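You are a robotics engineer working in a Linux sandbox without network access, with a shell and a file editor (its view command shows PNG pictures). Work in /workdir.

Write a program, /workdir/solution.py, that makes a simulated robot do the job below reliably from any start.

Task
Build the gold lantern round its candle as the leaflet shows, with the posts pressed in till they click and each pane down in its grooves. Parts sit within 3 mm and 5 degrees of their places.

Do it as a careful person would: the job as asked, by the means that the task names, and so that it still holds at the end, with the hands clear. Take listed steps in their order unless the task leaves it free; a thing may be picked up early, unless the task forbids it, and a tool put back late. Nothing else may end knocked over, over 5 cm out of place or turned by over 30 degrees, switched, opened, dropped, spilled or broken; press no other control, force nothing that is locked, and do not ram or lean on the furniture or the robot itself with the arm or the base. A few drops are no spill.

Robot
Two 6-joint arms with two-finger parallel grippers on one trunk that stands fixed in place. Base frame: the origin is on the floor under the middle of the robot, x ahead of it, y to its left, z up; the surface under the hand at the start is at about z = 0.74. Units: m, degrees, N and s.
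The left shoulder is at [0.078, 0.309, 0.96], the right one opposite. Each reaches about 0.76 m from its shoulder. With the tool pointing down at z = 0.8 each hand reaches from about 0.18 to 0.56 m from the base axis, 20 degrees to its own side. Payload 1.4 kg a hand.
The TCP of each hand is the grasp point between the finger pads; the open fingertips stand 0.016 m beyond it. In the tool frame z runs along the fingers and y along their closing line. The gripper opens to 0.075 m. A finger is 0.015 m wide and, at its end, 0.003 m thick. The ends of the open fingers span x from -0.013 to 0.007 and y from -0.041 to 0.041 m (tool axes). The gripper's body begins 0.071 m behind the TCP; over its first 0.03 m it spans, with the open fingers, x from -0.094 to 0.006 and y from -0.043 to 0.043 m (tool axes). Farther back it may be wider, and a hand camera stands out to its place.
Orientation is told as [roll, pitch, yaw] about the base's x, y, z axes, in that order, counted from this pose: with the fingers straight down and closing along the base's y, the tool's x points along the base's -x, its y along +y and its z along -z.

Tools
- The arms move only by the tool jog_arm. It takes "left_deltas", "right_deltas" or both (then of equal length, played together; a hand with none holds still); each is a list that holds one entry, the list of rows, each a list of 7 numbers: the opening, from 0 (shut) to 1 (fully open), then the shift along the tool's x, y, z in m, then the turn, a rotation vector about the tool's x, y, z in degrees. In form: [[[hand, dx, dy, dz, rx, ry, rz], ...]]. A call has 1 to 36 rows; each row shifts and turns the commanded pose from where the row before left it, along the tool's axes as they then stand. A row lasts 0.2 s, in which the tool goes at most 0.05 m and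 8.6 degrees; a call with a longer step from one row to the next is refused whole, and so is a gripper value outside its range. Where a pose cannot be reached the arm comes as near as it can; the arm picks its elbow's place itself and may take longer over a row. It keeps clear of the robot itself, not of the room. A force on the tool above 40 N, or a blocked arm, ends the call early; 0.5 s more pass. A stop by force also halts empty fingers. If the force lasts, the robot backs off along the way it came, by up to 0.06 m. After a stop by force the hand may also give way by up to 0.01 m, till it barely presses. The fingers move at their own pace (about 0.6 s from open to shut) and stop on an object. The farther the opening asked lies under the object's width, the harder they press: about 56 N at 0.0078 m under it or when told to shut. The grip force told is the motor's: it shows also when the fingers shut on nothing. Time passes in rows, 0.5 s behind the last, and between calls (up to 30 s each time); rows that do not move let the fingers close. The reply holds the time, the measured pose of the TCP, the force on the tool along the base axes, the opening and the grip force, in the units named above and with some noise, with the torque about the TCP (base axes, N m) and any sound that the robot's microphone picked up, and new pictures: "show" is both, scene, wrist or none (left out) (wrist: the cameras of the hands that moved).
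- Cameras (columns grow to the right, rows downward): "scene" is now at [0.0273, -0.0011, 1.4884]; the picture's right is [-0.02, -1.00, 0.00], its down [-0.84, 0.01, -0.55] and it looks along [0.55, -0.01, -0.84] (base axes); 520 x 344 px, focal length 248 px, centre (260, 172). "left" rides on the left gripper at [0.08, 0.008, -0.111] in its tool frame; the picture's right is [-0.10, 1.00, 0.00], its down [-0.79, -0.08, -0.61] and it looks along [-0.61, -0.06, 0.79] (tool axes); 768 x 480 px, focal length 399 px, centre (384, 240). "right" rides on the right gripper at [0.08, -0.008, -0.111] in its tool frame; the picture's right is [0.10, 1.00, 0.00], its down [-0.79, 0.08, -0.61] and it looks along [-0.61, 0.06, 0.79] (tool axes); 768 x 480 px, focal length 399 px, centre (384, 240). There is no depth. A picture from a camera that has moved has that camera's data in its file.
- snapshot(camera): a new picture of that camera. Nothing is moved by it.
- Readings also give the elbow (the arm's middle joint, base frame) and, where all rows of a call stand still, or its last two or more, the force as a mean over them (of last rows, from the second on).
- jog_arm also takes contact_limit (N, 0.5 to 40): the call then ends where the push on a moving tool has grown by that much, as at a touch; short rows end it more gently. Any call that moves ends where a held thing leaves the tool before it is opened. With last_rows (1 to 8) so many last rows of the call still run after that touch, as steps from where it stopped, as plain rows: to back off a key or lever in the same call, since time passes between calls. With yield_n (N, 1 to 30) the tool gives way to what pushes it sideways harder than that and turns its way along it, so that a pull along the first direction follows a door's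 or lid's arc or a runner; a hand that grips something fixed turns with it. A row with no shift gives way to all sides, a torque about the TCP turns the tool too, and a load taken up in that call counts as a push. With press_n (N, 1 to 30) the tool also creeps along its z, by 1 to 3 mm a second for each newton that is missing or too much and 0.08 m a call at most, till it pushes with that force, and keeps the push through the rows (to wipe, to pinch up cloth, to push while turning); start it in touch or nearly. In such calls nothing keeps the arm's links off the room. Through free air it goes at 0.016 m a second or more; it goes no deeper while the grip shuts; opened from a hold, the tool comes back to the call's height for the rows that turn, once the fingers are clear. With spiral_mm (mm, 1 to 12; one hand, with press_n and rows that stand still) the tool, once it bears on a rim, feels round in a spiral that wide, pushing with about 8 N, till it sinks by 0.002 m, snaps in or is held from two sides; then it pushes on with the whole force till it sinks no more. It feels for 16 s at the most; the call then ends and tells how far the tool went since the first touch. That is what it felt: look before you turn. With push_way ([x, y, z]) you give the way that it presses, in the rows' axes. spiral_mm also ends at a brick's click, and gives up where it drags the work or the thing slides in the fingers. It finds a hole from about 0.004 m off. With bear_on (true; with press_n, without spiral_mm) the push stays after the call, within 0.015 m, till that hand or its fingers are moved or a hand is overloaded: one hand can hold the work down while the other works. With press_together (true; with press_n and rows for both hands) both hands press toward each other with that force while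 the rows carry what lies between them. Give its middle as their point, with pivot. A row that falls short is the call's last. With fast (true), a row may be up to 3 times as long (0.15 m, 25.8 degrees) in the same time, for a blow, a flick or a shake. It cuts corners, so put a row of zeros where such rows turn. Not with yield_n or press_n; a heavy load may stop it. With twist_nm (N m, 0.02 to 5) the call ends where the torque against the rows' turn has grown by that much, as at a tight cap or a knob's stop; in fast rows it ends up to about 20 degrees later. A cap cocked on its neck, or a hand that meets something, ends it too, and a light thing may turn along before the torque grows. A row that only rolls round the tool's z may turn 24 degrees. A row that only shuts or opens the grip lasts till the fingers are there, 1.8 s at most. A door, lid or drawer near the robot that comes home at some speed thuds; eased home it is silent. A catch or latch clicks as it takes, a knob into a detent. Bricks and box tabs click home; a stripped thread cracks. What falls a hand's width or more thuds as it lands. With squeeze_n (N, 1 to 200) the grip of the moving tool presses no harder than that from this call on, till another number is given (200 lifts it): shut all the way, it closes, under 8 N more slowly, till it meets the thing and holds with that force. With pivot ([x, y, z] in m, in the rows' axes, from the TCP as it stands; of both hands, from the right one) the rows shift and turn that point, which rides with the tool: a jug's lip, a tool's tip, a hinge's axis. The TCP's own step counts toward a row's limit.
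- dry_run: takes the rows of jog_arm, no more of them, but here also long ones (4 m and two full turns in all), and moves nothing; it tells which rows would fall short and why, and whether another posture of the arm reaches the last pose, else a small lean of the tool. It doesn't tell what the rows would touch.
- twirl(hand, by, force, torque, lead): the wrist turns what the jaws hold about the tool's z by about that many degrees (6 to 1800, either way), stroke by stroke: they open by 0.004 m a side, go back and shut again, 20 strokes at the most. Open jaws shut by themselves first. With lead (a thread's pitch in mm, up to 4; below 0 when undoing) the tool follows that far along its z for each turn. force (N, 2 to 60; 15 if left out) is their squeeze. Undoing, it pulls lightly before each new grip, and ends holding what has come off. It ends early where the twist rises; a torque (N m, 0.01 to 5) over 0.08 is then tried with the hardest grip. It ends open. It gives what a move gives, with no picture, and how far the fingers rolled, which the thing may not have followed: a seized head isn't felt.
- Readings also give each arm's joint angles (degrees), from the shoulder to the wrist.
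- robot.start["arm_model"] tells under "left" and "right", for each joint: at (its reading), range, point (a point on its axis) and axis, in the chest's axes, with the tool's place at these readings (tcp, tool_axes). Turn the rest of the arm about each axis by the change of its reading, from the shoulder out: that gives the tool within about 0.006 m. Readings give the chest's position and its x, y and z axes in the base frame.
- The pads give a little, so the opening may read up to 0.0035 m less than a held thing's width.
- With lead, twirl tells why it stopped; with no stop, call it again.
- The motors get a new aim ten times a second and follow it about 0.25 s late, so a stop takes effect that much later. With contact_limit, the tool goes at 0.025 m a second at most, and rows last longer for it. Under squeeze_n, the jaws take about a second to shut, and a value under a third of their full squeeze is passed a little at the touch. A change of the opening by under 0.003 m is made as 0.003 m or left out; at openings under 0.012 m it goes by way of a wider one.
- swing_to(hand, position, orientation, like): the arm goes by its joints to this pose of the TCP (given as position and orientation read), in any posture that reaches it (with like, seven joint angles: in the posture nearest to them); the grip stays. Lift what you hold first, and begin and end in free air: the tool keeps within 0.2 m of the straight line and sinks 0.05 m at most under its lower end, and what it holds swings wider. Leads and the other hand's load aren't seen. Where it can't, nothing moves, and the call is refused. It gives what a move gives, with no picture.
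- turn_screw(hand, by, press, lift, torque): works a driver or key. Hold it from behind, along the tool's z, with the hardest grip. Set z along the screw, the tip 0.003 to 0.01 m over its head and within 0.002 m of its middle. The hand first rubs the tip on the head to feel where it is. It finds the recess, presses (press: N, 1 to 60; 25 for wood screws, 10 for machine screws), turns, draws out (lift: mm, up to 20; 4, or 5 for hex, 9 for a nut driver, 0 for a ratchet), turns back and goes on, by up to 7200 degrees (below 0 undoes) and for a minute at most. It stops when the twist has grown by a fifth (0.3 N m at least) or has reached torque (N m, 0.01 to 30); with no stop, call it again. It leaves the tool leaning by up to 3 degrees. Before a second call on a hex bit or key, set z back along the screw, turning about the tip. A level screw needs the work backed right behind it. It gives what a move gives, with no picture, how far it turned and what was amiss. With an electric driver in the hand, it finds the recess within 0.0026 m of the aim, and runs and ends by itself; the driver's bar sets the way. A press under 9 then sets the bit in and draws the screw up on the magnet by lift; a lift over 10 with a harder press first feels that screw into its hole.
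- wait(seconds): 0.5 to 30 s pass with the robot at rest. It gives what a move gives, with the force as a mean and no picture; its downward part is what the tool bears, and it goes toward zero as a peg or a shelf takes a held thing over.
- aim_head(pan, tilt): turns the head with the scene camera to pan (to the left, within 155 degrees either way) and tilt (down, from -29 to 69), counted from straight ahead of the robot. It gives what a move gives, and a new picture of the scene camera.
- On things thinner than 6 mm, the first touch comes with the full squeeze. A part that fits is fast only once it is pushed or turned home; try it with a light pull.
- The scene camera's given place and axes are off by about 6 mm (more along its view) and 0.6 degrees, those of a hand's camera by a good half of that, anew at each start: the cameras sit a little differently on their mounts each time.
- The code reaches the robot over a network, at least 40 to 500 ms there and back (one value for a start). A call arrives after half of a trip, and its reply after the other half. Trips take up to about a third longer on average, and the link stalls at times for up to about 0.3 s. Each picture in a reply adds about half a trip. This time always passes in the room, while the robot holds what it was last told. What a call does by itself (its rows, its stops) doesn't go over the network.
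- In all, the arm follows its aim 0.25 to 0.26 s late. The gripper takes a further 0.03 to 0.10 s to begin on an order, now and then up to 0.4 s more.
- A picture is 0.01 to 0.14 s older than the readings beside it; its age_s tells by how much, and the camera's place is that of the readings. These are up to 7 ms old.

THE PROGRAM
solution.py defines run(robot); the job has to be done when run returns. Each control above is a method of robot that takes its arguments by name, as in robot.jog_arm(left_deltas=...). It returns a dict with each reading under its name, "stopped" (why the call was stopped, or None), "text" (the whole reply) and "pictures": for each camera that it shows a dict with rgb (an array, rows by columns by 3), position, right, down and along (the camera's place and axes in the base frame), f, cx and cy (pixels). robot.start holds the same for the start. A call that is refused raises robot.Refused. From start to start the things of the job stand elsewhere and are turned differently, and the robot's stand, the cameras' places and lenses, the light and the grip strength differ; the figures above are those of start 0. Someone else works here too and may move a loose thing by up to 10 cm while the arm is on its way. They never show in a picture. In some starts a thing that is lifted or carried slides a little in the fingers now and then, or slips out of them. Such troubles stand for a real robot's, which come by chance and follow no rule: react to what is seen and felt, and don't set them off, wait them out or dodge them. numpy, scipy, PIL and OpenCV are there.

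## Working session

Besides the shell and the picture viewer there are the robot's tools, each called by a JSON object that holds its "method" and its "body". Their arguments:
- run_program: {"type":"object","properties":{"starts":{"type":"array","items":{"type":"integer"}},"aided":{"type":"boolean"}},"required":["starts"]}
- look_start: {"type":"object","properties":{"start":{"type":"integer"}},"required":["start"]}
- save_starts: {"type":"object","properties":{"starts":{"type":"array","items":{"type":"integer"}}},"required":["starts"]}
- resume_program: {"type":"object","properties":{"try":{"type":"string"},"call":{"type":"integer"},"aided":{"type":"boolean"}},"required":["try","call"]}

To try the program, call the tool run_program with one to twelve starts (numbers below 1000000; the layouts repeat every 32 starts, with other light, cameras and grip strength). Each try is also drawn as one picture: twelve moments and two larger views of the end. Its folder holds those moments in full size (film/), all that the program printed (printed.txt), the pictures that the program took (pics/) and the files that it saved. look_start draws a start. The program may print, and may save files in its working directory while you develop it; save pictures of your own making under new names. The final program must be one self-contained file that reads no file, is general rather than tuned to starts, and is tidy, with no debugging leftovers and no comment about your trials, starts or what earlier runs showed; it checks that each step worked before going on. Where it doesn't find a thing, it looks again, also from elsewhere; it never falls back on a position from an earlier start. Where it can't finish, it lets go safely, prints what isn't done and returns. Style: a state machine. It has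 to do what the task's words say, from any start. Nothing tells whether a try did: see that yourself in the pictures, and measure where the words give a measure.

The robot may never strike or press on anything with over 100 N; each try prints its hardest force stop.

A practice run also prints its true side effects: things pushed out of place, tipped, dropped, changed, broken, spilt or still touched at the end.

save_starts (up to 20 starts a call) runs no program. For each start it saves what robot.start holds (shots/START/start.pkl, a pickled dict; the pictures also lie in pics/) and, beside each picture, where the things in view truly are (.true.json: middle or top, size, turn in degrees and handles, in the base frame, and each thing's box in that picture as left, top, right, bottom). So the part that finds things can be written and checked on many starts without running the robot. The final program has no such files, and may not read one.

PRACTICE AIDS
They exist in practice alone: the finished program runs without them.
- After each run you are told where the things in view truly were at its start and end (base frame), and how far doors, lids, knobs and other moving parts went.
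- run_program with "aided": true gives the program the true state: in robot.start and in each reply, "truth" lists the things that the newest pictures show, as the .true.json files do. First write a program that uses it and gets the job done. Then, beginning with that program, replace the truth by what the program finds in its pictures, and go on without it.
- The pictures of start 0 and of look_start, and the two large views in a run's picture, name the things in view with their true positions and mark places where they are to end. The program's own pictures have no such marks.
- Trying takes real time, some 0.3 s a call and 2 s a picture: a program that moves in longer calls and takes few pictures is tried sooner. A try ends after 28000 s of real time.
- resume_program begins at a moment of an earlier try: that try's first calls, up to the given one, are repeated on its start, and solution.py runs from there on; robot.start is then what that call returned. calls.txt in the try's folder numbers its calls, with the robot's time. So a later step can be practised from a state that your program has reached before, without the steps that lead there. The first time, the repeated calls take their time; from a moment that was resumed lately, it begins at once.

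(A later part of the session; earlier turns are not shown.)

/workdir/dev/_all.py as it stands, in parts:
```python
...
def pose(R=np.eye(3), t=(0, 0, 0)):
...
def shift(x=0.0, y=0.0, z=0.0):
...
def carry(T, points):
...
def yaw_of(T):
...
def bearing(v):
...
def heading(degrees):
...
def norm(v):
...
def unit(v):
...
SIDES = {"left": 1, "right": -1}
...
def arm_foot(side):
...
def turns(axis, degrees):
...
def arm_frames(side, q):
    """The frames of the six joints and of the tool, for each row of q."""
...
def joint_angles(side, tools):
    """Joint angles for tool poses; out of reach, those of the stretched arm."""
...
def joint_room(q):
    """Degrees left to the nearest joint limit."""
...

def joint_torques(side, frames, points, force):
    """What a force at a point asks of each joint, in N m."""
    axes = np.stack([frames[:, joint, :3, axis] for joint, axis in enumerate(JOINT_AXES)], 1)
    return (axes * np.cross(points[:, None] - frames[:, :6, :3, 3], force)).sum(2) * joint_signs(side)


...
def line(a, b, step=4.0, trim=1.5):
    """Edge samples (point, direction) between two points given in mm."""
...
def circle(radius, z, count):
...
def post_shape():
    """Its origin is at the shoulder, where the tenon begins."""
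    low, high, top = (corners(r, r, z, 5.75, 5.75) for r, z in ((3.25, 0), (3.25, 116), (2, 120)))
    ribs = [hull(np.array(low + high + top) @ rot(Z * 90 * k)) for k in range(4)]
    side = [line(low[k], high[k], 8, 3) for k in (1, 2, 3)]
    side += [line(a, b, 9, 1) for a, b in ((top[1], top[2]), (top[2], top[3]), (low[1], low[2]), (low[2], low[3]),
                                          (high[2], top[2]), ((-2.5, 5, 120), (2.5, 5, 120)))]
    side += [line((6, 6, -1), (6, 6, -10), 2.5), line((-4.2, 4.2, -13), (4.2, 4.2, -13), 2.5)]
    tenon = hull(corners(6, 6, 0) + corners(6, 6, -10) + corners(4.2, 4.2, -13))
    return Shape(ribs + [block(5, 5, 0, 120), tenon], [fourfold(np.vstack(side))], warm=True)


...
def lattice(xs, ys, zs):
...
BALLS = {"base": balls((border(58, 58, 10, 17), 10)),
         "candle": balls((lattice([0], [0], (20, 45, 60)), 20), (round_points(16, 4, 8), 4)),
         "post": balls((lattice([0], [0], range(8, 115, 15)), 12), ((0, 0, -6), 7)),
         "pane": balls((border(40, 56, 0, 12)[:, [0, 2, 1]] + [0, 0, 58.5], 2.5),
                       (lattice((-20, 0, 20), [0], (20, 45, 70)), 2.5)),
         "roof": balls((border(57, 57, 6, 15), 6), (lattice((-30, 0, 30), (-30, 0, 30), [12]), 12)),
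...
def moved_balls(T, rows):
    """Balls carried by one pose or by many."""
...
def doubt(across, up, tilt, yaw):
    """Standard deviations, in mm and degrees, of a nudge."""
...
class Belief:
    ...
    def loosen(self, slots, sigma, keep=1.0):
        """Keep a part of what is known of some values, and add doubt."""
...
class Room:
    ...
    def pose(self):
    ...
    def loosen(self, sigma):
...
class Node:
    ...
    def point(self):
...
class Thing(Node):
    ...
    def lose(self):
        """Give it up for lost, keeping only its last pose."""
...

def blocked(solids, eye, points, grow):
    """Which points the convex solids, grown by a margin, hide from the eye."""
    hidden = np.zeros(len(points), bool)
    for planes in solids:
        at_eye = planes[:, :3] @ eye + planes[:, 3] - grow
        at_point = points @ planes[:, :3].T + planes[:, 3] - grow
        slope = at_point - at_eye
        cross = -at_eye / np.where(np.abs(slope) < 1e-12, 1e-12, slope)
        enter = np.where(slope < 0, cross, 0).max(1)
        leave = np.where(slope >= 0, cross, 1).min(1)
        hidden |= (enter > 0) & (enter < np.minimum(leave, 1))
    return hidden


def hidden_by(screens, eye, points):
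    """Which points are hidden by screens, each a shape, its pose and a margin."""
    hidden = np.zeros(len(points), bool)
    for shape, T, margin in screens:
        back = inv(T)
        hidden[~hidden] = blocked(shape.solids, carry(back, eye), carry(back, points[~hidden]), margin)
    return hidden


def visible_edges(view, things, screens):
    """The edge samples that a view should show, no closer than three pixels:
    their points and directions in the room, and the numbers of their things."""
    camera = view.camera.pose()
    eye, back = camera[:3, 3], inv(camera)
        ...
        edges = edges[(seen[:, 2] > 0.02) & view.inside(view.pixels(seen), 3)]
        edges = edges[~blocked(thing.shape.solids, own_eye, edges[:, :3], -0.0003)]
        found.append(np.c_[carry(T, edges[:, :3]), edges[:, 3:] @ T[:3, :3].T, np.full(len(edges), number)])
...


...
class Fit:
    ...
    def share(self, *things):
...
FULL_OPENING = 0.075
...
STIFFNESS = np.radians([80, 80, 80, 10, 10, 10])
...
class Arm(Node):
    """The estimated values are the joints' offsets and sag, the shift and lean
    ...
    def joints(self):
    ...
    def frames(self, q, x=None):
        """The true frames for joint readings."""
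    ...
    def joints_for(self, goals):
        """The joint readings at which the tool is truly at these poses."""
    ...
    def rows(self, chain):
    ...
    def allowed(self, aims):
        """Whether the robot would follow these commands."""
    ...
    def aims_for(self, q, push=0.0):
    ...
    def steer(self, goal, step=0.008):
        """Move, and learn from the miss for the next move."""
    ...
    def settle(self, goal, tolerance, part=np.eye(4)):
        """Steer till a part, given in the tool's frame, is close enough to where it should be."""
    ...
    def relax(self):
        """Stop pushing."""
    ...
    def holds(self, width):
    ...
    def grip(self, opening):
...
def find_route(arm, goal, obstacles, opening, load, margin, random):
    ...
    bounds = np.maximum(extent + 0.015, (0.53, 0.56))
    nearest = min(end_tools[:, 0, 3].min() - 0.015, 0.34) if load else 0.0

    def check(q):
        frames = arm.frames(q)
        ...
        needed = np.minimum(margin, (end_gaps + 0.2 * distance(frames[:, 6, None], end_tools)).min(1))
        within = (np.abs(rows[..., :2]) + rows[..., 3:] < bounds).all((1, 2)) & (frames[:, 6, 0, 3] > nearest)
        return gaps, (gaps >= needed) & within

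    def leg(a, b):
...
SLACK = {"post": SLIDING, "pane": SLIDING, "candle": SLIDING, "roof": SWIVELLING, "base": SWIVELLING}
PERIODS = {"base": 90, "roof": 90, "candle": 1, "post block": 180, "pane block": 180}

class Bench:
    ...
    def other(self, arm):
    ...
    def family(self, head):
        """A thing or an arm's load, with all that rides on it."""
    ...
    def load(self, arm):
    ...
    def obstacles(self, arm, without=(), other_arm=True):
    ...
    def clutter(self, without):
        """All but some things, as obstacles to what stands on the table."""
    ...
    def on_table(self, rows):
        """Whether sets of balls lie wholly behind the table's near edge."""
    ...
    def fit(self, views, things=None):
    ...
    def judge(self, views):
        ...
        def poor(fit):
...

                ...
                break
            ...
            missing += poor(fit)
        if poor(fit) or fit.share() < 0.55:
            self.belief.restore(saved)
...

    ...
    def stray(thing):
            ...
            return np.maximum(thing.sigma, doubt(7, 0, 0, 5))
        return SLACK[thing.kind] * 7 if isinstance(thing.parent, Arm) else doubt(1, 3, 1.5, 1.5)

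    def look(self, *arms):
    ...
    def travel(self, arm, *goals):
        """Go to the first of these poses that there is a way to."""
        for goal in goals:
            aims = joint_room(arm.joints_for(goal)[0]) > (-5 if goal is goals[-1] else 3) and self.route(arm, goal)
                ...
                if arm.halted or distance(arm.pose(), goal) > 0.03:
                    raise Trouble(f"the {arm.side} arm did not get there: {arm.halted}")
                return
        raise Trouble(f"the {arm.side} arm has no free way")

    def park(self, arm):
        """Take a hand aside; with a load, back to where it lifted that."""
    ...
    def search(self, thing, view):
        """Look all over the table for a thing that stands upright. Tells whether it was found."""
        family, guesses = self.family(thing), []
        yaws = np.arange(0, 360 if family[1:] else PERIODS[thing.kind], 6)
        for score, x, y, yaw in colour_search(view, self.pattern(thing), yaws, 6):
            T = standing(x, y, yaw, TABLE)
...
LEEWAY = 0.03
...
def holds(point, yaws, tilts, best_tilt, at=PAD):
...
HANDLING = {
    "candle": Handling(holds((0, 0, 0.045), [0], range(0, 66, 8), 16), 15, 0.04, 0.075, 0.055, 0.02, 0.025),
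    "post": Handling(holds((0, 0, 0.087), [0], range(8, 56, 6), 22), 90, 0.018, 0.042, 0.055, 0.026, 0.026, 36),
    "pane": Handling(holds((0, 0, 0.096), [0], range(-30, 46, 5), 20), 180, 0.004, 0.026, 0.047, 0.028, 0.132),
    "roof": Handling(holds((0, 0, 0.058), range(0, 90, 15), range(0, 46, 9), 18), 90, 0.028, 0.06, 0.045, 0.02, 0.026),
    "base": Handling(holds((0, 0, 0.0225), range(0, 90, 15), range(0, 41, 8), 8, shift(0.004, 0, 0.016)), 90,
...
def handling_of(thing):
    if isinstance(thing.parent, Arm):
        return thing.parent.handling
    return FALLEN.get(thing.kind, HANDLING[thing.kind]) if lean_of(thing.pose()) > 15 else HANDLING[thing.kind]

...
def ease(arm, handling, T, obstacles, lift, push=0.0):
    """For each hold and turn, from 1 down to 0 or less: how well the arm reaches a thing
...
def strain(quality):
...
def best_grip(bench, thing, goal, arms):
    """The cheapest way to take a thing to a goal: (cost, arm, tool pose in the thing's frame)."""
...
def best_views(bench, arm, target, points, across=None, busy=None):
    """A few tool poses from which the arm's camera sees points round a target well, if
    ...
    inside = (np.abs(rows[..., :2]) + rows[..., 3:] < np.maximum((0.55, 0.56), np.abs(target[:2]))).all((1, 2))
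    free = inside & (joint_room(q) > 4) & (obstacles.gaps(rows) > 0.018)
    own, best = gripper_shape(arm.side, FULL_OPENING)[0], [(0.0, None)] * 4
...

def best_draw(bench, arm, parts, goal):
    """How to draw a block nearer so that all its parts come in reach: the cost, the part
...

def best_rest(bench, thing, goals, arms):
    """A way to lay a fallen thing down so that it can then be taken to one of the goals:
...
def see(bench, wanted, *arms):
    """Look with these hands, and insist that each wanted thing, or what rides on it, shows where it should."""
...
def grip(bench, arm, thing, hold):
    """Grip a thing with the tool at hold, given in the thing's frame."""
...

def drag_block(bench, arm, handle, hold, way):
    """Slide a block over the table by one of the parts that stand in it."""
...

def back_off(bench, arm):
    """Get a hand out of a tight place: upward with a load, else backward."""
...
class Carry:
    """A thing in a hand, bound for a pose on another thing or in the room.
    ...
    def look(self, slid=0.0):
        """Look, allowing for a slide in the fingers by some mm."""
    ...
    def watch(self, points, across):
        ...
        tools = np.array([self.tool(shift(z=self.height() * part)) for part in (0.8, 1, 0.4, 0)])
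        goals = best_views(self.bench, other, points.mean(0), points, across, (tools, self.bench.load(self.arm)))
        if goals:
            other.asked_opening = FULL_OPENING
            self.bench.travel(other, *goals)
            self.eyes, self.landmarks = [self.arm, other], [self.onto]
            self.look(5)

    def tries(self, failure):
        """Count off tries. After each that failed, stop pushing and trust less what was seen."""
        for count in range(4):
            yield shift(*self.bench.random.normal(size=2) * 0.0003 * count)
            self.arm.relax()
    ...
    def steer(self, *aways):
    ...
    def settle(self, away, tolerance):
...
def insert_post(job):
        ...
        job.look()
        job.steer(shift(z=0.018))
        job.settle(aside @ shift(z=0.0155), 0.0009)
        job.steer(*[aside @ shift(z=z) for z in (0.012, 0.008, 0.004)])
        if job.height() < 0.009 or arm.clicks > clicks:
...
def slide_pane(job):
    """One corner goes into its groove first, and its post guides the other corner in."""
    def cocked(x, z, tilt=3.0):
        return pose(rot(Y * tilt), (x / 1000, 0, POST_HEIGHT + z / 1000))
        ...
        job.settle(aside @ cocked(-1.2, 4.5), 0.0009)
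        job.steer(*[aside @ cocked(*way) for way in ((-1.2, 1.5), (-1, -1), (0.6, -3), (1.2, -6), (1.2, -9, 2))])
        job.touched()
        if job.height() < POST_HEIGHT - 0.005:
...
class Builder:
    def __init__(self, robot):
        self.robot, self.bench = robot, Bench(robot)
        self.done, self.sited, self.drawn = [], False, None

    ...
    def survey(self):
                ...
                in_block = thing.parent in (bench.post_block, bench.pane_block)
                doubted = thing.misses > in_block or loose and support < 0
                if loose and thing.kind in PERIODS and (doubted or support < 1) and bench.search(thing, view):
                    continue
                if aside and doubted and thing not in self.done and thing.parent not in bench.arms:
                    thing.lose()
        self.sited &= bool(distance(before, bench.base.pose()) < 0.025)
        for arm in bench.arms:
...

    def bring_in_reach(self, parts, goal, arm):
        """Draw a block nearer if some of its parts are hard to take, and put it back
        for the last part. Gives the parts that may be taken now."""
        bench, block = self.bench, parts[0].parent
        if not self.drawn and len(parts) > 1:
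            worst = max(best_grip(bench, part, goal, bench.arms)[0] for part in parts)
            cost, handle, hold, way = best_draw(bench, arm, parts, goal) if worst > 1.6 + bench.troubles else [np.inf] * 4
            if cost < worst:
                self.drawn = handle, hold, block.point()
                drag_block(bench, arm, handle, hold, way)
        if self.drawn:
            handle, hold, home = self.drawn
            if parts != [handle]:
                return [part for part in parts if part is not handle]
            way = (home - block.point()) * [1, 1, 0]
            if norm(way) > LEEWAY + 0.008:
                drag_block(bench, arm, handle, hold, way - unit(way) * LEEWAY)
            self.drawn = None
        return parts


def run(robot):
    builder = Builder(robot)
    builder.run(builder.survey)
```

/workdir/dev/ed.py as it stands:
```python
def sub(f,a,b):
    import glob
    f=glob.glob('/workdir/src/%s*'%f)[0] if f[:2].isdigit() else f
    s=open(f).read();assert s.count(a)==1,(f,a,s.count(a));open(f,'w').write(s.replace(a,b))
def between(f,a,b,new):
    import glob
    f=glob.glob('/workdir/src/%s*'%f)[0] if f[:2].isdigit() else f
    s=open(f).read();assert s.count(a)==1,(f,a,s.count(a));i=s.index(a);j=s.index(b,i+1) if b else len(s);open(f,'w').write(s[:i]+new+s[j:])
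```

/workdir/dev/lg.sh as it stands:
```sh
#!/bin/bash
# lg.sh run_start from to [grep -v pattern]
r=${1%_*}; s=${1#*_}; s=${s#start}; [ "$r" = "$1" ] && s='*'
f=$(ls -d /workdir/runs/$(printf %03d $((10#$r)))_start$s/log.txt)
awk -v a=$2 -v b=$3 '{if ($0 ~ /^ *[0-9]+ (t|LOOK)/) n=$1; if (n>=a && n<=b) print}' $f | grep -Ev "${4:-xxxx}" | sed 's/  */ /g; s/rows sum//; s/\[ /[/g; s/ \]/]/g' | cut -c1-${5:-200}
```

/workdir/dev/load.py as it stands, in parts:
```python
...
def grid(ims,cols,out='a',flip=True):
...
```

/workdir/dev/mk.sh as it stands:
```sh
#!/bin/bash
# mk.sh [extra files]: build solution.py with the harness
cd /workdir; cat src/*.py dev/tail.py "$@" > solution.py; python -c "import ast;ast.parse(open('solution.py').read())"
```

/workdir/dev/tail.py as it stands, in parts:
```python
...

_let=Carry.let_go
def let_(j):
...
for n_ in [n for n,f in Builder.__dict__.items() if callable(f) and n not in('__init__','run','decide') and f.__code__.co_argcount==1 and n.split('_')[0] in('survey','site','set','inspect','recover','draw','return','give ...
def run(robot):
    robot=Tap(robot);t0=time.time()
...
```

View /workdir/view/a.png

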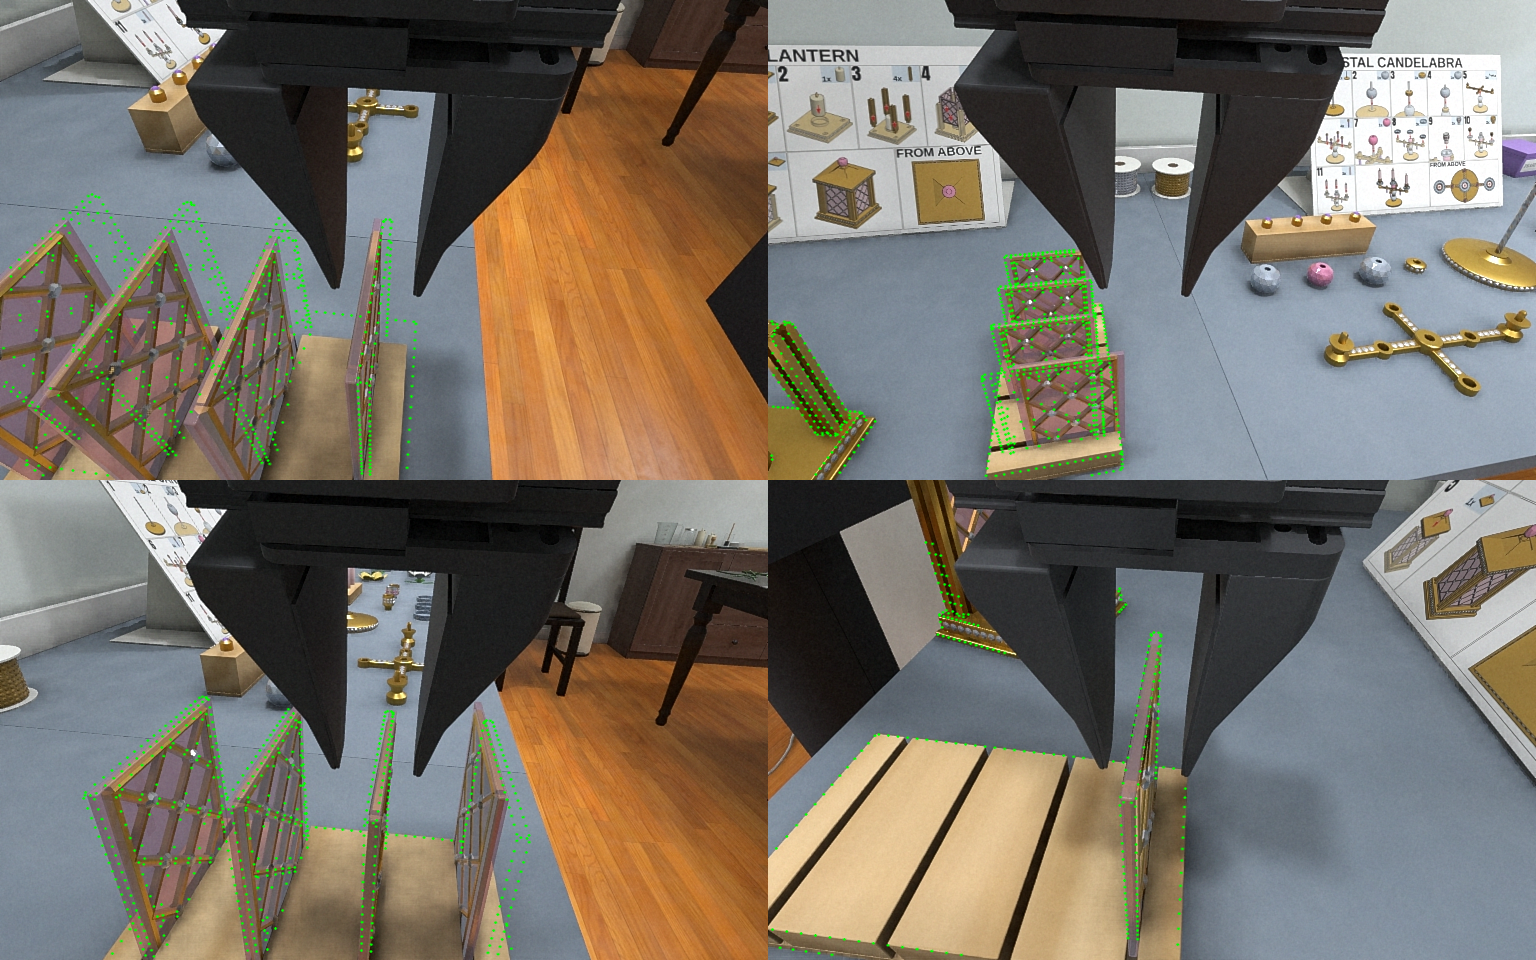

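```bash
cd /workdir/dev && cat p2.py && python - <<'E'
from ed import *
sub('48',"        if poor(fit) or fit.share() < 0.55:","        if fit.share() < 0.55:")
sub('48',"""        return SLACK[thing.kind] * 7 if isinstance(thing.parent, Arm) else doubt(1, 3, 1.5, 1.5)""",
"""        if isinstance(thing.parent, Arm):
            return SLACK[thing.kind] * 7
        return ALONG_SLOT * 8 + 0.7 if thing.parent.kind == "pane block" else doubt(1, 3, 1.5, 1.5)""")
sub('48','PERIODS = {','ALONG_SLOT = np.eye(6)[0]\nPERIODS = {')
sub('48',"""        family, guesses = self.family(thing), []
        yaws = np.arange(0, 360 if family[1:] else PERIODS[thing.kind], 6)
""","""        family, guesses, period = self.family(thing), [], PERIODS[thing.kind]
        yaws = yaw_of(thing.pose()) + np.arange(-period / 2, period / 2, 6)
""")
between('52','def best_draw','def best_rest','''def best_drag(bench, arm, handle, way):
    """The cost and the grip for sliding a block this way by a part that stands in it."""
    block, handling = handle.parent, HANDLING[handle.kind]
    costs = handling.costs[:, None]
    for block.local in (pose(t=way) @ block.local, block.local):
        costs = costs + strain(ease(arm, handling, handle.pose(), bench.obstacles(arm, [handle], other_arm=False), 0))
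    hold, turn = np.unravel_index(costs.argmin(), costs.shape)
    return costs.min(), handling.turns[turn] @ handling.holds[hold]


def best_draw(bench, arm, parts, goal):
    """How to draw a block nearer so that all its parts come in reach: the cost, the part
    to hold it by, and the shift. The block has to go most of the way back."""
    handle = min(parts, key=lambda part: norm(part.point()[:2] - arm_foot(arm.side)[:2]))
    block, options = handle.parent, [(np.inf, None, None)]
    home, start, others = block.local, block.pose(), bench.clutter(bench.family(block))
    inward = bearing(arm_foot(arm.side) - block.point())
    for turn, length in itertools.product(range(-45, 46, 15), np.arange(LEEWAY, 0.2, 0.025)):
        way = heading(inward + turn) * length
        swept = moved_balls(np.array([pose(t=way * part) @ start for part in np.linspace(0, 1, 8)]), BALLS[block.kind])
        gaps, slip = others.gaps(swept), abs(way @ start[:3, 0]) * (handle.kind == "pane")
        if gaps.min() > min(0.012, gaps[0] - 0.001) and bench.on_table(swept[-1]) and slip < 0.04:
            cost = best_drag(bench, arm, handle, way)[0] / 2 + 3 * length + 25 * slip + abs(turn) / 200
            block.local = pose(t=way) @ home
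            cost += max(best_grip(bench, part, goal, [arm])[0] for part in parts if part is not handle)
            block.local = pose(t=unit(way) * LEEWAY) @ home
            options.append((cost + min(best_grip(bench, handle, goal, [arm])[0], 4) / 4, handle, way))
            block.local = home
    return min(options, key=lambda option: option[0])


''')
between('56','def drag_block','def back_off','''def drag_block(bench, arm, handle, way):
    """Slide a block over the table by one of the parts that stand in it. A pane may slip along its slot."""
    block = handle.parent
    grip(bench, arm, handle, best_drag(bench, arm, handle, way)[1])
    start, first = arm.pose(), block.local
    try:
        for part in np.linspace(0, 1, int(norm(way) / 0.015) + 2)[1:]:
            arm.steer(pose(t=way * part) @ start)
        arm.settle(pose(t=way) @ start, 0.003)
    finally:
        block.local = shift(*(arm.point() - start[:3, 3])[:2]) @ first
        slip = ALONG_SLOT * abs(way @ first[:3, 0]) * 300 * (handle.kind == "pane")
        block.loosen(doubt(3, 0, 0, 3) + slip)
        handle.loosen(slip)
    arm.relax()
    arm.grip(arm.handling.opening)
    arm.steer(arm.pose() @ shift(z=-arm.handling.back), 0.012)
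    see(bench, [block], arm)


''')
between('60','    def bring_in_reach','def run(robot)','''    def bring_in_reach(self, parts, goal, arm):
        """Draw a block nearer if some of its parts are hard to take, and put it back
        for the last part. Gives the parts that may be taken now."""
        bench, block = self.bench, parts[0].parent
        if block not in self.drawn and len(parts) > 1:
            worst = max(best_grip(bench, part, goal, bench.arms)[0] for part in parts)
            cost, handle, way = best_draw(bench, arm, parts, goal) if worst > 1.6 + bench.troubles else [np.inf] * 3
            if cost < worst:
                self.drawn[block] = handle, block.point()
                drag_block(bench, arm, handle, way)
        if block in self.drawn:
            handle, home = self.drawn[block]
            if parts != [handle]:
                return [part for part in parts if part is not handle]
            for leeway in (LEEWAY, LEEWAY, LEEWAY + 0.01):
                way = (home - block.point()) * [1, 1, 0]
                short = way - unit(way) * leeway
                if norm(way) > leeway + 0.007 and best_drag(bench, arm, handle, short)[0] < np.inf:
                    drag_block(bench, arm, handle, short)
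        return parts


''')
sub('60',"self.done, self.sited, self.drawn = [], False, None","self.done, self.sited, self.drawn = [], False, {}")
sub('60',"""                doubted = thing.misses > in_block or loose and support < 0
                if loose and thing.kind in PERIODS and (doubted or support < 1) and bench.search(thing, view):
                    continue
                if aside and doubted and thing not in self.done and thing.parent not in bench.arms:
                    thing.lose()
""","""                if loose and (support > 0 or thing.kind in PERIODS and bench.search(thing, view)):
                    thing.loosen(thing.sigma * thing.misses)
                    thing.misses = 0
                elif aside and (thing.misses > in_block or loose and support < 0):
                    if thing not in self.done and thing.parent not in bench.arms:
                        thing.lose()
""")
between('56','        if goals:\n','    def tries','''        other.asked_opening = FULL_OPENING
        while goals:
            goals = goals[self.bench.travel(other, *goals) + 1:]
            if self.arm.allowed(self.arm.aims_for(self.arm.joints_for(np.array(swaying)))):
                self.eyes, self.landmarks = [self.arm, other], [self.onto]
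                return self.look(5)
        self.bench.park(other)

''')
sub('56',"""        goals = best_views(""","""        swaying = [shift(*way) @ tool for tool in tools for way in lattice((-0.008, 0.008), (-0.008, 0.008), [-0.003])]
        goals = best_views(""")
sub('48','''        """Go to the first of these poses that there is a way to."""
        for goal in goals:''','''        """Go to the first of these poses that there is a way to, and tell which."""
        for number, goal in enumerate(goals):''')
sub('48',"""{arm.halted}")
                return
""","""{arm.halted}")
                return number
""")
sub('24',"""    side += [line((6, 6, -1), (6, 6, -10), 2.5), line((-4.2, 4.2, -13), (4.2, 4.2, -13), 2.5)]""",
"""    side += [line((6, 6, -1), (6, 6, -10), 2.5), line((-4.2, 4.2, -13), (4.2, 4.2, -13), 2.5)]""")
sub('/workdir/dev/tail.py',"_let=Carry.let_go","""_send=Arm.send;SENT=[]
def send_(a,aims,step=.045):
    _send(a,aims,step);SENT.append((a.robot.n,a.side,joint_angles(a.side,a.aim)[0],a.joints(),a.weight,a.halted));pickle.dump(SENT,open('sent.pkl','wb'))
Arm.send=send_
_let=Carry.let_go""")
E
python p2.py 2>&1 | tail -20
```

```text
from load import *
for s in range(32):
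    B=true_bench(s);t=time.time();o='%2d'%s
    B.candle.put(B.base,CANDLE_PLACE,np.zeros(6))
    c,T=best_site(B,[B.base,B.candle]);B.base.local=T
    for p,S in zip(B.posts,SOCKETS): p.put(B.base,S,np.zeros(6))
    g=max(GROOVES,key=lambda S:norm((T@S)[:2,3]-arm_foot('right')[:2]))
    cs=[best_grip(B,p,T@g,B.arms)[0] for p in B.panes];o+=' %s'%np.array(cs)
    if max(cs)>1.6:
        t=time.time();c,h,hold,way=best_draw(B,B.right,B.panes,T@g);o+=' draw %.2f %s %.1fs'%(c,None if way is None else way[:2],time.time()-t)
    print(o)
 0 [0.09 0.09 0.09 0.08]
 1 [0.19 0.19 0.19 0.19]
Traceback (most recent call last):
  File "/workdir/dev/p2.py", line 10, in <module>
    t=time.time();c,h,hold,way=best_draw(B,B.right,B.panes,T@g);o+=' draw %.2f %s %.1fs'%(c,None if way is None else way[:2],time.time()-t)
                  ^^^^^^^^^^^^
ValueError: not enough values to unpack (expected 4, got 3)
```

```bash
cd /workdir/dev && sed -i "s/c,h,hold,way=/c,h,way=/; s/o+=' draw %.2f %s %.1fs'%(c,None if way is None else way\[:2\],time.time()-t)/o+=' draw %.2f %s slip %.3f %.1fs'%(c,None if way is None else way[:2],0 if way is None else way@B.pane_block.pose()[:3,0],time.time()-t)/" p2.py && python p2.py 2>&1 | grep -v "^ *[0-9]* \[0\.[0-9 .]*\]$"
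```

```text
 2 [0.09 0.09 0.5   inf] draw 0.62 [-0.08  0.02] slip -0.008 1.7s
 5 [0.83  inf  inf  inf] draw 1.25 [-0.18 -0.  ] slip 0.001 1.9s
 9 [0.22 0.89  inf  inf] draw 1.01 [-0.15  0.02] slip -0.010 2.0s
16 [0.19 0.19 0.21 1.83] draw 0.55 [-0.05  0.02] slip -0.003 1.8s
30 [0.08 0.1  0.76  inf] draw 0.52 [-0.1   0.01] slip -0.004 2.0s
```

```bash
cd /workdir && dev/mk.sh
```

```text
(no output)
```

{"method": "run_program", "body": {"starts": [5,17], "aided": true}}

```text
start 5: the program ran to its end; ended at 274 s after 166 calls; force stops 0; side effects: none; picture: runs/024_start5/film.png
truly, at the start (base frame, m): lantern base middle [0.442, 0.006, 0.754], turned -140.0 degrees; lantern candle middle [0.383, -0.137, 0.78], turned 18.0 degrees; lantern roof middle [0.384, 0.194, 0.776], turned -98.0 degrees; trellis pane middle [0.527, -0.297, 0.804], turned -90.0 degrees; trellis pane middle [0.577, -0.297, 0.804], turned -90.0 degrees; trellis pane middle [0.627, -0.296, 0.804], turned -90.0 degrees; trellis pane middle [0.677, -0.296, 0.804], turned -90.0 degrees; lantern post middle [0.528, 0.364, 0.813], turned -87.0 degrees; lantern post middle [0.531, 0.304, 0.813], turned -87.0 degrees; lantern post middle [0.534, 0.244, 0.813], turned -87.0 degrees; lantern post middle [0.537, 0.184, 0.813], turned -87.0 degrees; post block middle [0.533, 0.274, 0.75], turned -87.0 degrees; slotted block middle [0.602, -0.297, 0.753], turned -90.0 degrees
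truly, at the end (base frame, m): lantern base middle [0.375, -0.093, 0.754], turned -102.0 degrees; lantern candle middle [0.614, -0.206, 0.76], turned -63.0 degrees; lantern roof middle [0.384, 0.194, 0.776], turned -98.0 degrees; trellis pane middle [0.527, -0.297, 0.804], turned -90.0 degrees; trellis pane middle [0.577, -0.297, 0.804], turned -90.0 degrees; trellis pane middle [0.627, -0.296, 0.804], turned -90.0 degrees; trellis pane middle [0.677, -0.296, 0.804], turned -90.0 degrees; lantern post middle [0.528, 0.364, 0.813], turned -87.0 degrees; lantern post middle [0.531, 0.304, 0.813], turned -87.0 degrees; lantern post middle [0.534, 0.244, 0.813], turned -87.0 degrees; lantern post middle [0.537, 0.184, 0.813], turned -87.0 degrees; post block middle [0.533, 0.274, 0.75], turned -87.0 degrees; slotted block middle [0.602, -0.297, 0.753], turned -90.0 degrees
20 set_candle Trouble: the right arm did not get there: stopped in row 7 (right hand): the held thing left the tool; the commanded pose is now the measured one
The candle has slipped out of the fingers.
58 set_candle Trouble: the candle is not seen where it should be
72 set_candle Trouble: the candle is not seen where it should be
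86 set_candle Trouble: the candle is not seen where it should be
99 set_candle Trouble: the candle is not seen where it should be
112 set_candle Trouble: the candle is not seen where it should be
125 set_candle Trouble: the candle is not seen where it should be
138 set_candle Trouble: the candle is not seen where it should be
151 set_candle Trouble: the candle is not seen where it should be
164 set_candle Trouble: the candle is not seen where it should be
Not done: candle (1), post (4), pane (4), roof (1)
calls 166 pics 84 real s 204 cpu 37

start 17: the program ran to its end; ended at 270 s after 201 calls; force stops 0; side effects: none; picture: runs/024_start17/film.png
truly, at the start (base frame, m): lantern base middle [0.452, -0.073, 0.754], turned -122.0 degrees; lantern candle middle [0.507, 0.149, 0.78], turned 38.0 degrees; lantern roof middle [0.36, 0.329, 0.776], turned -41.0 degrees; trellis pane middle [0.442, -0.258, 0.804], turned -107.0 degrees; trellis pane middle [0.49, -0.273, 0.804], turned -107.0 degrees; trellis pane middle [0.538, -0.287, 0.804], turned -107.0 degrees; trellis pane middle [0.585, -0.301, 0.804], turned -107.0 degrees; lantern post middle [0.548, 0.406, 0.813], turned -95.0 degrees; lantern post middle [0.542, 0.346, 0.813], turned -95.0 degrees; lantern post middle [0.537, 0.287, 0.813], turned -95.0 degrees; lantern post middle [0.531, 0.227, 0.813], turned -95.0 degrees; large crystal ball middle [0.51, -0.575, 0.757], turned -90.0 degrees; cross arm middle [0.375, -0.725, 0.761], turned -90.0 degrees; slotted block middle [0.514, -0.28, 0.753], turned -107.0 degrees; small crystal ball middle [0.51, -0.66, 0.755], turned -90.0 degrees; post block middle [0.539, 0.316, 0.75], turned -95.0 degrees
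truly, at the end (base frame, m): lantern base middle [0.369, -0.053, 0.754], turned -86.0 degrees; lantern candle middle [0.368, -0.052, 0.8], turned 42.0 degrees; lantern roof middle [0.36, 0.329, 0.776], turned -41.0 degrees; trellis pane middle [0.442, -0.258, 0.804], turned -107.0 degrees; trellis pane middle [0.49, -0.273, 0.804], turned -107.0 degrees; trellis pane middle [0.538, -0.287, 0.804], turned -107.0 degrees; trellis pane middle [0.585, -0.301, 0.804], turned -107.0 degrees; lantern post middle [0.548, 0.406, 0.813], turned -96.0 degrees; lantern post middle [0.542, 0.346, 0.813], turned -96.0 degrees; lantern post middle [0.537, 0.286, 0.813], turned -98.0 degrees; lantern post middle [0.42, -0.097, 0.814], turned -177.0 degrees; post block middle [0.539, 0.317, 0.75], turned -96.0 degrees
121 set_post Trouble: the right arm did not get there: out of reach
131 survey Trouble: the right arm has no free way
139 survey Trouble: the right arm has no free way
147 survey Trouble: the right arm has no free way
153 survey Trouble: the right arm has no free way
159 survey Trouble: the right arm has no free way
166 survey Trouble: the right arm has no free way
173 survey Trouble: the right arm has no free way
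180 survey Trouble: the right arm has no free way
187 survey Trouble: the right arm has no free way
Trouble: the right arm has no free way
Trouble: the right arm has no free way
Not done: post (3), pane (4), roof (1)
calls 201 pics 48 real s 282 cpu 34
```

```bash
cd /workdir && dev/lg.sh 024_17 100 140 'settle|miss \[' 250; grep -a -n "^ *12[0-1]" runs/024_start17/calls.txt | cut -c1-400
```

```text
 100 t149.4 l 2  [0. 0. 0.] at [418.8 -104.2 860.4] F [-0.6, -0.1, -0.5] op 0.0423 
 101 t151.4 l 5  [-2. 1.2 -55.1] at [415.2 -84.4 906.6] F [3.5, -3.1, 0.9] op 0.0423 
 103 LOOK l r base:313/0.93 roof:50/0.70 postB:110/0.98 paneB:162/0.98 candle:98/0.93 post0:221/0.87 post1:62/0.87 post2:97/0.84 post3:110/0.76 pane0:163/0.69 pane1:143/0.76 pane2:106/0.77 pane3:366/0.89 0.4s
 LEFT post0 left [0.35 1.39 0.24 0.23 -0.3 0.04] [0.04 0.6 0.3 -0.13 0.02 -0.05]
 103 t STATE set_post
 105 t157.9 r 16  [-26.1 -279.7 -93.8] at [280.4 -400. 1023.] F [0.2, -0.6, -0.1] op 0.0745 
 107 t164.0 l 23  [219. 306.9 -78.9] at [513.6 290.9 908.2] F [-0.4, 0.1, -0.3] op 0.0423 
 108 LOOK l postB:43/1.00 post1:115/0.97 post2:134/0.99 post3:134/0.92 0.1s
 109 t166.0 l 2  [0.9 0.4 14.9] at [518.4 289.8 893.9] F [0.3, 0.2, -0.2] op 0.0423 
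 110 t168.0 l 5  [1.1 0.1 34.7] at [531.9 287.5 861.8] F [-1.9, -0.2, 0.9] op 0.0423 
 111 LOOK l postB:55/1.00 post1:119/0.92 post2:128/0.95 post3:106/0.96 0.1s
 112 t169.8 l 1  [0.6 -1.3 6.7] at [533.4 286.9 854.7] F [0.9, 1.0, 0.3] op 0.0423 
 113 t171.3 l 2  [0. 0. 0.] at [534.5 287.7 855.4] F [1.2, -0.1, 0.8] op 0.0174 
 114 t173.1 l 4  [-13.5 1.1 -26.5] at [533.1 287.7 876.6] F [-0.1, 0.1, -0.8] op 0.0174 
 115 t174.2 l 1  [-1.6 0.3 -2.] at [533.5 288.1 879.4] F [-2.4, 0.4, -1.7] op 0.0174 
 116 LOOK l postB:36/1.00 post1:112/0.94 post2:133/0.97 post3:113/0.95 0.1s
 118 t182.3 l 29  [-147.4 -445.8 33.3] at [320.4 -109.8 895.6] F [0.2, -1.2, -0.8] op 0.0174 
 119 LOOK l base:44/1.00 paneB:90/0.96 candle:13/1.00 post0:122/0.92 post1:106/0.95 pane0:126/0.70 pane1:138/0.70 pane2:149/0.73 pane3:172/0.80 0.1s
 121 t190.7 r 36  [-75.9 200.1 -163.8] at [187. -214.1 1350.1] F [0.3, -0.5, 1.2] op 0.0745 ["right hand out of reach, approached as far as the arm can: row 27 (row 27: the arm can't take that pose from this posture; short by 0.009 m and 2.0 degrees)
 121 t TROUBLE Trouble('the right arm did not get there: out of reach')
 121 t STATE recover
 122 t191.8 l 1  [4. 0.1 3.1] at [320.8 -108. 892.1] F [-1.7, 3.3, -1.1] op 0.0174 
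 122 t STATE survey
 124 LOOK s base:76/0.89 postB:5/0.80 paneB:36/0.94 candle:7/1.00 post1:12/0.75 post2:20/0.80 post3:26/0.81 pane0:39/0.79 pane1:35/0.69 pane2:34/0.82 pane3:52/0.73 0.1s
 126 t201.6 l 29  [173.3 437.9 -46.5] at [535.7 288. 884.4] F [-0.5, -0.6, -0.7] op 0.0174 
 127 t DRY right hand would fall short: row 14, 15, 16, 17, 18, 19, 20, 21, 22, 23, 24, 25, 26, 27, 28, 29 (row 14: joint 6 at its end (1 is at the shoulder); short by 0.022 m and 8.0 degrees; another posture of
 128 t DRY right hand would fall short: row 10, 13, 14, 15, 16, 17, 18, 19, 20, 21, 22, 23, 24, 25, 26 (row 10: the arm can't take that pose from this posture; short by 0.032 m and 12.0 degrees; another posture 
 129 t DRY right hand would fall short: row 7, 8, 9, 10, 11, 12, 13, 14, 15, 16, 17, 18, 19, 20, 21, 22, 23, 24, 25, 26, 27, 28, 29 (row 7: joint 6 at its end (1 is at the shoulder); short by 0.032 m and 24.0 de
 130 t DRY right hand would fall short: row 3, 7, 8, 9, 10, 11, 12, 13, 14, 15, 16, 17, 18, 19, 20, 21, 22, 23, 24, 25, 26, 27, 28 (row 3: the arm can't take that pose from this posture; short by 0.034 m and 16.
 131 t DRY right hand would fall short: row 9, 12, 13, 14, 15, 16, 17, 18, 19, 20, 21, 22, 23, 24, 25, 26, 27, 28, 29 (row 9: the arm can't take that pose from this posture; short by 0.012 m and 6.0 degrees; ano
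 131 t TROUBLE Trouble('the right arm has no free way')
 131 t STATE recover
 132 t206.6 l 1  [-2.2 -0.8 -2.1] at [535.9 287.9 883.7] F [-0.5, -0.2, -0.9] op 0.0174 
 133 t207.9 l 2  [-3.8 0.1 -8.5] at [534.9 287. 889.7] F [-1.0, -0.3, -1.2] op 0.0174 
 133 t STATE survey
 135 LOOK s base:103/0.94 roof:63/1.00 postB:60/0.93 paneB:52/1.00 candle:12/1.00 post0:22/0.73 post1:24/0.75 post2:19/0.74 post3:5/1.00 pane0:39/0.85 pane1:35/0.89 pane2:34/0.82 pane3:55/0.71 0.1s
 136 t DRY right hand would fall short: row 2, 6, 14, 15, 16, 17, 18, 19, 20, 21, 22, 23, 24, 25, 26, 27, 28, 29 (row 2: the arm can't take that pose from this posture; short by 0.018 m and 5.0 degrees; another 
 137 t DRY right hand would fall short: row 8, 9, 10, 11, 12, 14, 15, 16, 17, 18, 19, 20, 21, 22, 23, 24, 25, 26, 27, 28, 29 (row 8: joint 6 at its end (1 is at the shoulder); short by 0.021 m and 14.0 degrees; 
 138 t DRY right hand would fall short: row 15, 16, 17, 18, 19, 20, 21, 22, 23, 24, 25, 26, 27, 28, 29 (row 15: joint 6 at its end (1 is at the shoulder); short by 0.047 m and 18.0 degrees; another posture of th
 139 t DRY right hand would fall short: row 8, 14, 15, 16, 17, 18, 19, 20, 21, 22, 23, 24, 25, 26, 27, 28 (row 8: joint 6 at its end (1 is at the shoulder); short by 0.024 m and 9.0 degrees; another posture of t
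 139 t TROUBLE Trouble('the right arm has no free way')
 139 t STATE recover
 140 t215.4 l 1  [2.4 -1.1 3.3] at [535.2 286.5 890.4] F [-0.3, -0.5, -1.1] op 0.0174 
 140 t STATE survey
120:120 184.2 s dry_run
121:121 190.7 s jog_arm
```

```bash
cd /workdir/dev && python - <<'E'
from load import *
S=pickle.load(open(W+'runs/024_start17/sent.pkl','rb'))
for n,side,qa,q,w,h in S:
    if side=='right' and n>60: print(n,qa,q,h)
E
grep -a "^ *121 t190" ../runs/024_start17/log.txt | cut -c1-900
```

```text
73 [ 48.62   0.4  119.    45.7  108.96  44.44] [ 48.78   0.39 118.91  45.66 109.4   44.62] None
76 [ 41.01  -7.59 127.19  39.96 101.17  22.53] [ 41.5   -7.53 126.91  40.14 101.85  23.07] None
105 [-24.15 -12.28 105.17  70.    88.04 -10.08] [-23.84 -12.17 105.1   69.82  88.22  -9.87] None
121 [-177.05  -14.92   58.37 -144.16  117.92 -177.96] [-177.05  -14.92   58.37 -144.16  117.92 -177.96] out of reach
 121 t190.7 r 36 rows sum [ -75.9  200.1 -163.8] at [ 187.  -214.1 1350.1] F [0.3, -0.5, 1.2] op 0.0745  ["right hand out of reach, approached as far as the arm can: row 27 (row 27: the arm can't take that pose from this posture; short by 0.009 m and 2.0 degrees)"] 
```

```bash
cd /workdir/dev && cat > f1.py <<'E'
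from load import *
import matplotlib;matplotlib.use('Agg');import matplotlib.pyplot as plt
fig,ax=plt.subplots(4,6,figsize=(18,10))
r=0
for run in sys.argv[1:]:
  S=pickle.load(open(W+f'runs/{run}/sent.pkl','rb'))
  for side in SIDES:
    A=[s for s in S if s[1]==side and not s[5]]
    qa=np.array([s[2] for s in A]);q=np.array([s[3] for s in A]);w=np.array([s[4] for s in A])
    fr=arm_frames(side,q);ff=joint_torques(side,fr,fr[:,6,:3,3],Z)*w[:,None]/STIFFNESS
    e=qa-q-ff;dq=np.diff(q,axis=0)
    for j in range(6):
        if r<4: ax[r,j].plot(np.arcsinh(dq[:,j]*5),e[1:,j],'.');ax[r,j].set_ylim(-1.5,1.5);ax[r,j].grid();ax[r,j].set_title(f'{run} {side} j{j+1}',fontsize=8)
    r+=1
plt.tight_layout();plt.savefig(W+'view/a.png',dpi=70)
E
python f1.py 024_start17 024_start5
```

```text
Traceback (most recent call last):
  File "/workdir/dev/f1.py", line 2, in <module>
    import matplotlib;matplotlib.use('Agg');import matplotlib.pyplot as plt
    ^^^^^^^^^^^^^^^^^
ModuleNotFoundError: No module named 'matplotlib'
```

```bash
cd /workdir/dev && cat > plot.py <<'E'
import numpy as np,cv2
def panel(series,xl,yl,title='',size=(260,220)):
    im=np.full((size[1],size[0],3),255,np.uint8)
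    def px(x,y): return int((x-xl[0])/(xl[1]-xl[0])*size[0]),int((yl[1]-y)/(yl[1]-yl[0])*size[1])
    for y in np.arange(np.ceil(yl[0]*2)/2,yl[1],.5): cv2.line(im,px(xl[0],y),px(xl[1],y),(150,)*3 if y==0 else (220,)*3)
    cv2.line(im,px(0,yl[0]),px(0,yl[1]),(150,)*3)
    for (x,y),c in zip(series,[(200,0,0),(0,0,220),(0,150,0)]):
        for a,b in zip(x,y): cv2.circle(im,px(a,np.clip(b,*yl)),2,c,-1)
    cv2.putText(im,title,(3,12),0,.4,(0,0,0));cv2.rectangle(im,(0,0),(size[0]-1,size[1]-1),(0,0,0))
    return im
E
cat > f1.py <<'E'
from load import *
from plot import *
ims=[]
for run in sys.argv[1:]:
  S=pickle.load(open(W+f'runs/{run}/sent.pkl','rb'))
  for side in SIDES:
    A=[s for s in S if s[1]==side and not s[5]]
    qa=np.array([s[2] for s in A]);q=np.array([s[3] for s in A]);w=np.array([s[4] for s in A])
    fr=arm_frames(side,q);ff=joint_torques(side,fr,fr[:,6,:3,3],Z)*w[:,None]/STIFFNESS
    e=qa-q-ff;dq=np.diff(q,axis=0)
    for j in range(6): ims.append(panel([(np.arcsinh(dq[:,j]*5),e[1:,j])],(-6.5,6.5),(-1.5,1.5),f'{run} {side} j{j+1}'))
grid(ims,6,flip=False)
E
python f1.py 024_start17 024_start5
```

```text
(no output)
```

View /workdir/view/a.png

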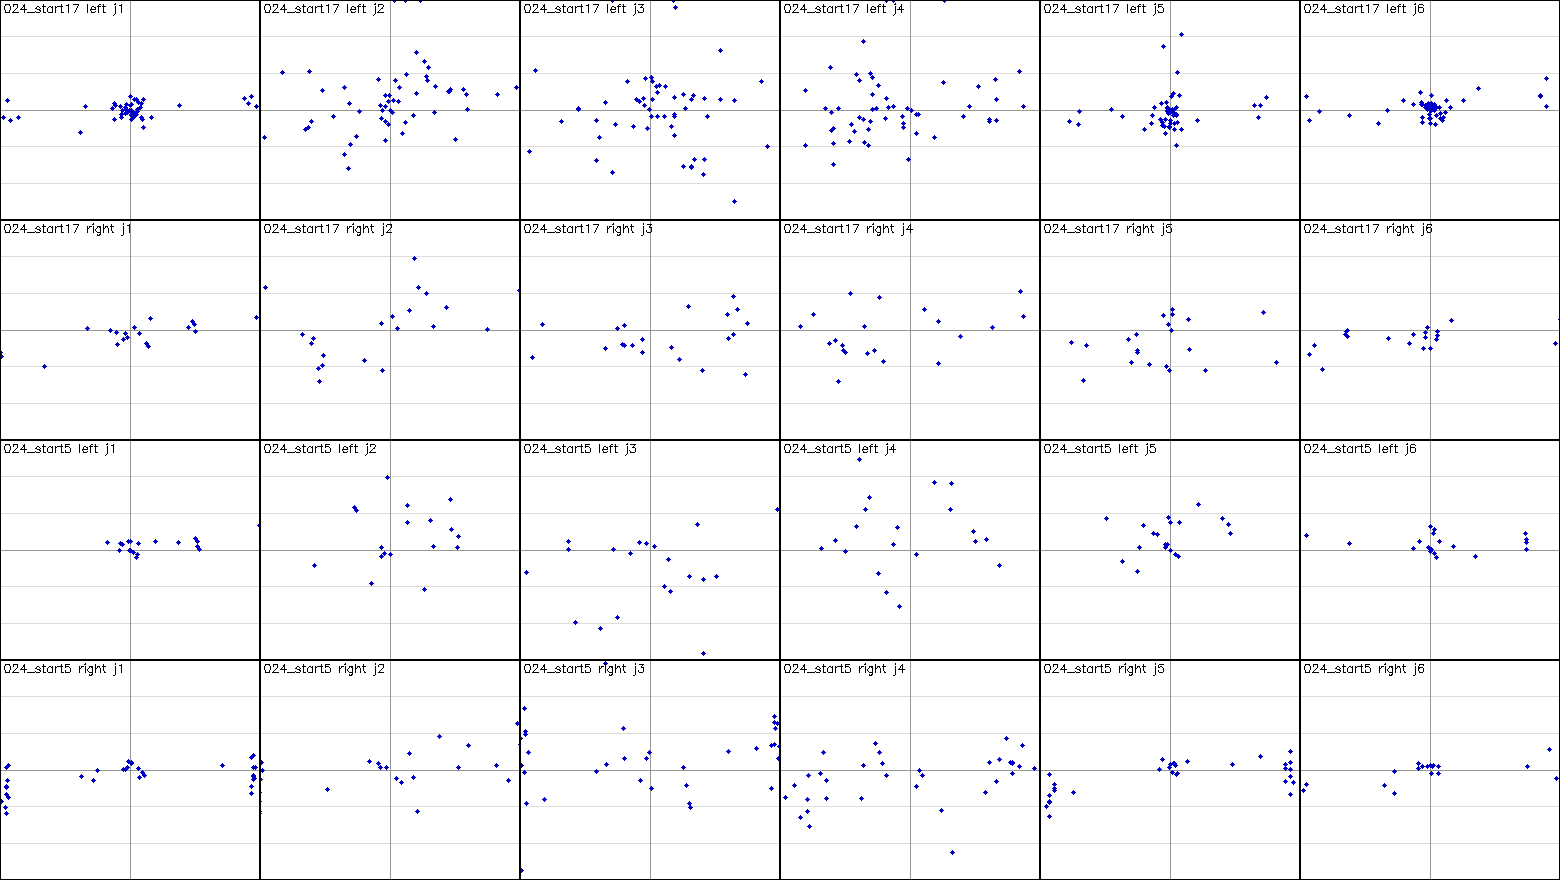

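```bash
cd /workdir/dev && python - <<'E'
from ed import *
sub('44',"""        within = (np.abs(rows[..., :2]) + rows[..., 3:] < bounds).all((1, 2)) & (frames[:, 6, 0, 3] > nearest)
""","""        within = (np.abs(rows[..., :2]) + rows[..., 3:] < bounds).all((1, 2)) & (frames[:, 6, 0, 3] > nearest)
        within &= (outreach(frames) > innermost) & (frames[:, 6, 2, 3] < highest)
""")
sub('44',"""if load else 0.0
""","""if load else 0.0
    innermost, highest = min(outreach(frames).min() - 0.005, 0.1), max(end_tools[:, 2, 3].max() + 0.05, 1.15)
""")
sub('12',"def joint_torques",'''def outreach(frames):
    """How far the wrist is in front of the first joint's axis. Near that axis the posture is ambiguous."""
    return ((frames[:, 5, :3, 3] - frames[:, 0, :3, 3]) * frames[:, 0, :3, 0]).sum(1)


def joint_torques''')
sub('52',"    free = inside & (joint_room(q) > 4) &","    free = inside & (joint_room(q) > 4) & (outreach(arm.frames(q)) > 0.1) &")
sub('56',"""        job.steer(shift(z=0.018))
        job.settle(aside @ shift(z=0.0155), 0.0009)
        job.steer(*[aside @ shift(z=z) for z in (0.012, 0.008, 0.004)])""","""        job.steer(shift(z=0.018), aside @ shift(z=0.016))
        job.settle(aside @ shift(z=0.0145), 0.0009)
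        job.steer(*[aside @ shift(z=z) for z in (0.0125, 0.01, 0.007, 0.003)])""")
sub('56',"def cocked(x, z, tilt=3.0):","def cocked(x, z, tilt=3.6):")
sub('56',"""        job.steer(*[aside @ cocked(*way) for way in ((-1.2, 1.5), (-1, -1), (0.6, -3), (1.2, -6), (1.2, -9, 2))])
""","""        job.steer(*[aside @ cocked(*way) for way in ((-1.2, 2), (-1, -0.5), (1.4, -1), (1.8, -1.3), (1.4, -3.5),
                                                     (1.2, -6.5, 3), (1.2, -9, 2))])
""")
between('30','def blocked','def hidden_by','''def first_hit(solids, eye, points, grow):
    """At what part of the way from the eye to each point it first meets a convex solid
    that is grown by a margin; 1 if it meets none."""
    first = np.ones(len(points))
    for planes in solids:
        at_eye = planes[:, :3] @ eye + planes[:, 3] - grow
        at_point = points @ planes[:, :3].T + planes[:, 3] - grow
        slope = at_point - at_eye
        cross = -at_eye / np.where(np.abs(slope) < 1e-12, 1e-12, slope)
        enter = np.where(slope < 0, cross, 0).max(1)
        leave = np.where(slope >= 0, cross, 1).min(1)
        first = np.where((enter > 0) & (enter < np.minimum(leave, first)), enter, first)
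    return first


''')
sub('30',"hidden[~hidden] = blocked(shape.solids, carry(back, eye), carry(back, points[~hidden]), margin)","hidden[~hidden] = first_hit(shape.solids, carry(back, eye), carry(back, points[~hidden]), margin) < 1")
sub('30',"edges[~blocked(thing.shape.solids, own_eye, edges[:, :3], -0.0003)]","edges[first_hit(thing.shape.solids, own_eye, edges[:, :3], -0.0003) == 1]")
E
ls ../runs/024_start5/look_* | head -20; python v.py 024_5 24,28,57,58
```

```text
../runs/024_start5/look_007.pkl
../runs/024_start5/look_008.pkl
../runs/024_start5/look_011.pkl
../runs/024_start5/look_014.pkl
../runs/024_start5/look_018.pkl
../runs/024_start5/look_023.pkl
../runs/024_start5/look_027.pkl
../runs/024_start5/look_028.pkl
../runs/024_start5/look_029.pkl
../runs/024_start5/look_032.pkl
../runs/024_start5/look_035.pkl
../runs/024_start5/look_040.pkl
../runs/024_start5/look_045.pkl
../runs/024_start5/look_052.pkl
../runs/024_start5/look_057.pkl
../runs/024_start5/look_058.pkl
../runs/024_start5/look_062.pkl
../runs/024_start5/look_066.pkl
../runs/024_start5/look_067.pkl
../runs/024_start5/look_068.pklTraceback (most recent call last):
  File "/workdir/dev/v.py", line 38, in <module>
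    B,V,P,L=open_look(r,n,'after')
            ~~~~~~~~~^^^^^^^^^^^^^
  File "/workdir/dev/v.py", line 17, in open_look
    d=rundir(r);L=pickle.load(open(f'{d}/look_{n:03d}.pkl','rb'));B=bench0();load_state(B,L[when])
                              ~~~~^^^^^^^^^^^^^^^^^^^^^^^^^^^^^^
FileNotFoundError: [Errno 2] No such file or directory: '/workdir/runs/024_start5/look_024.pkl'
```

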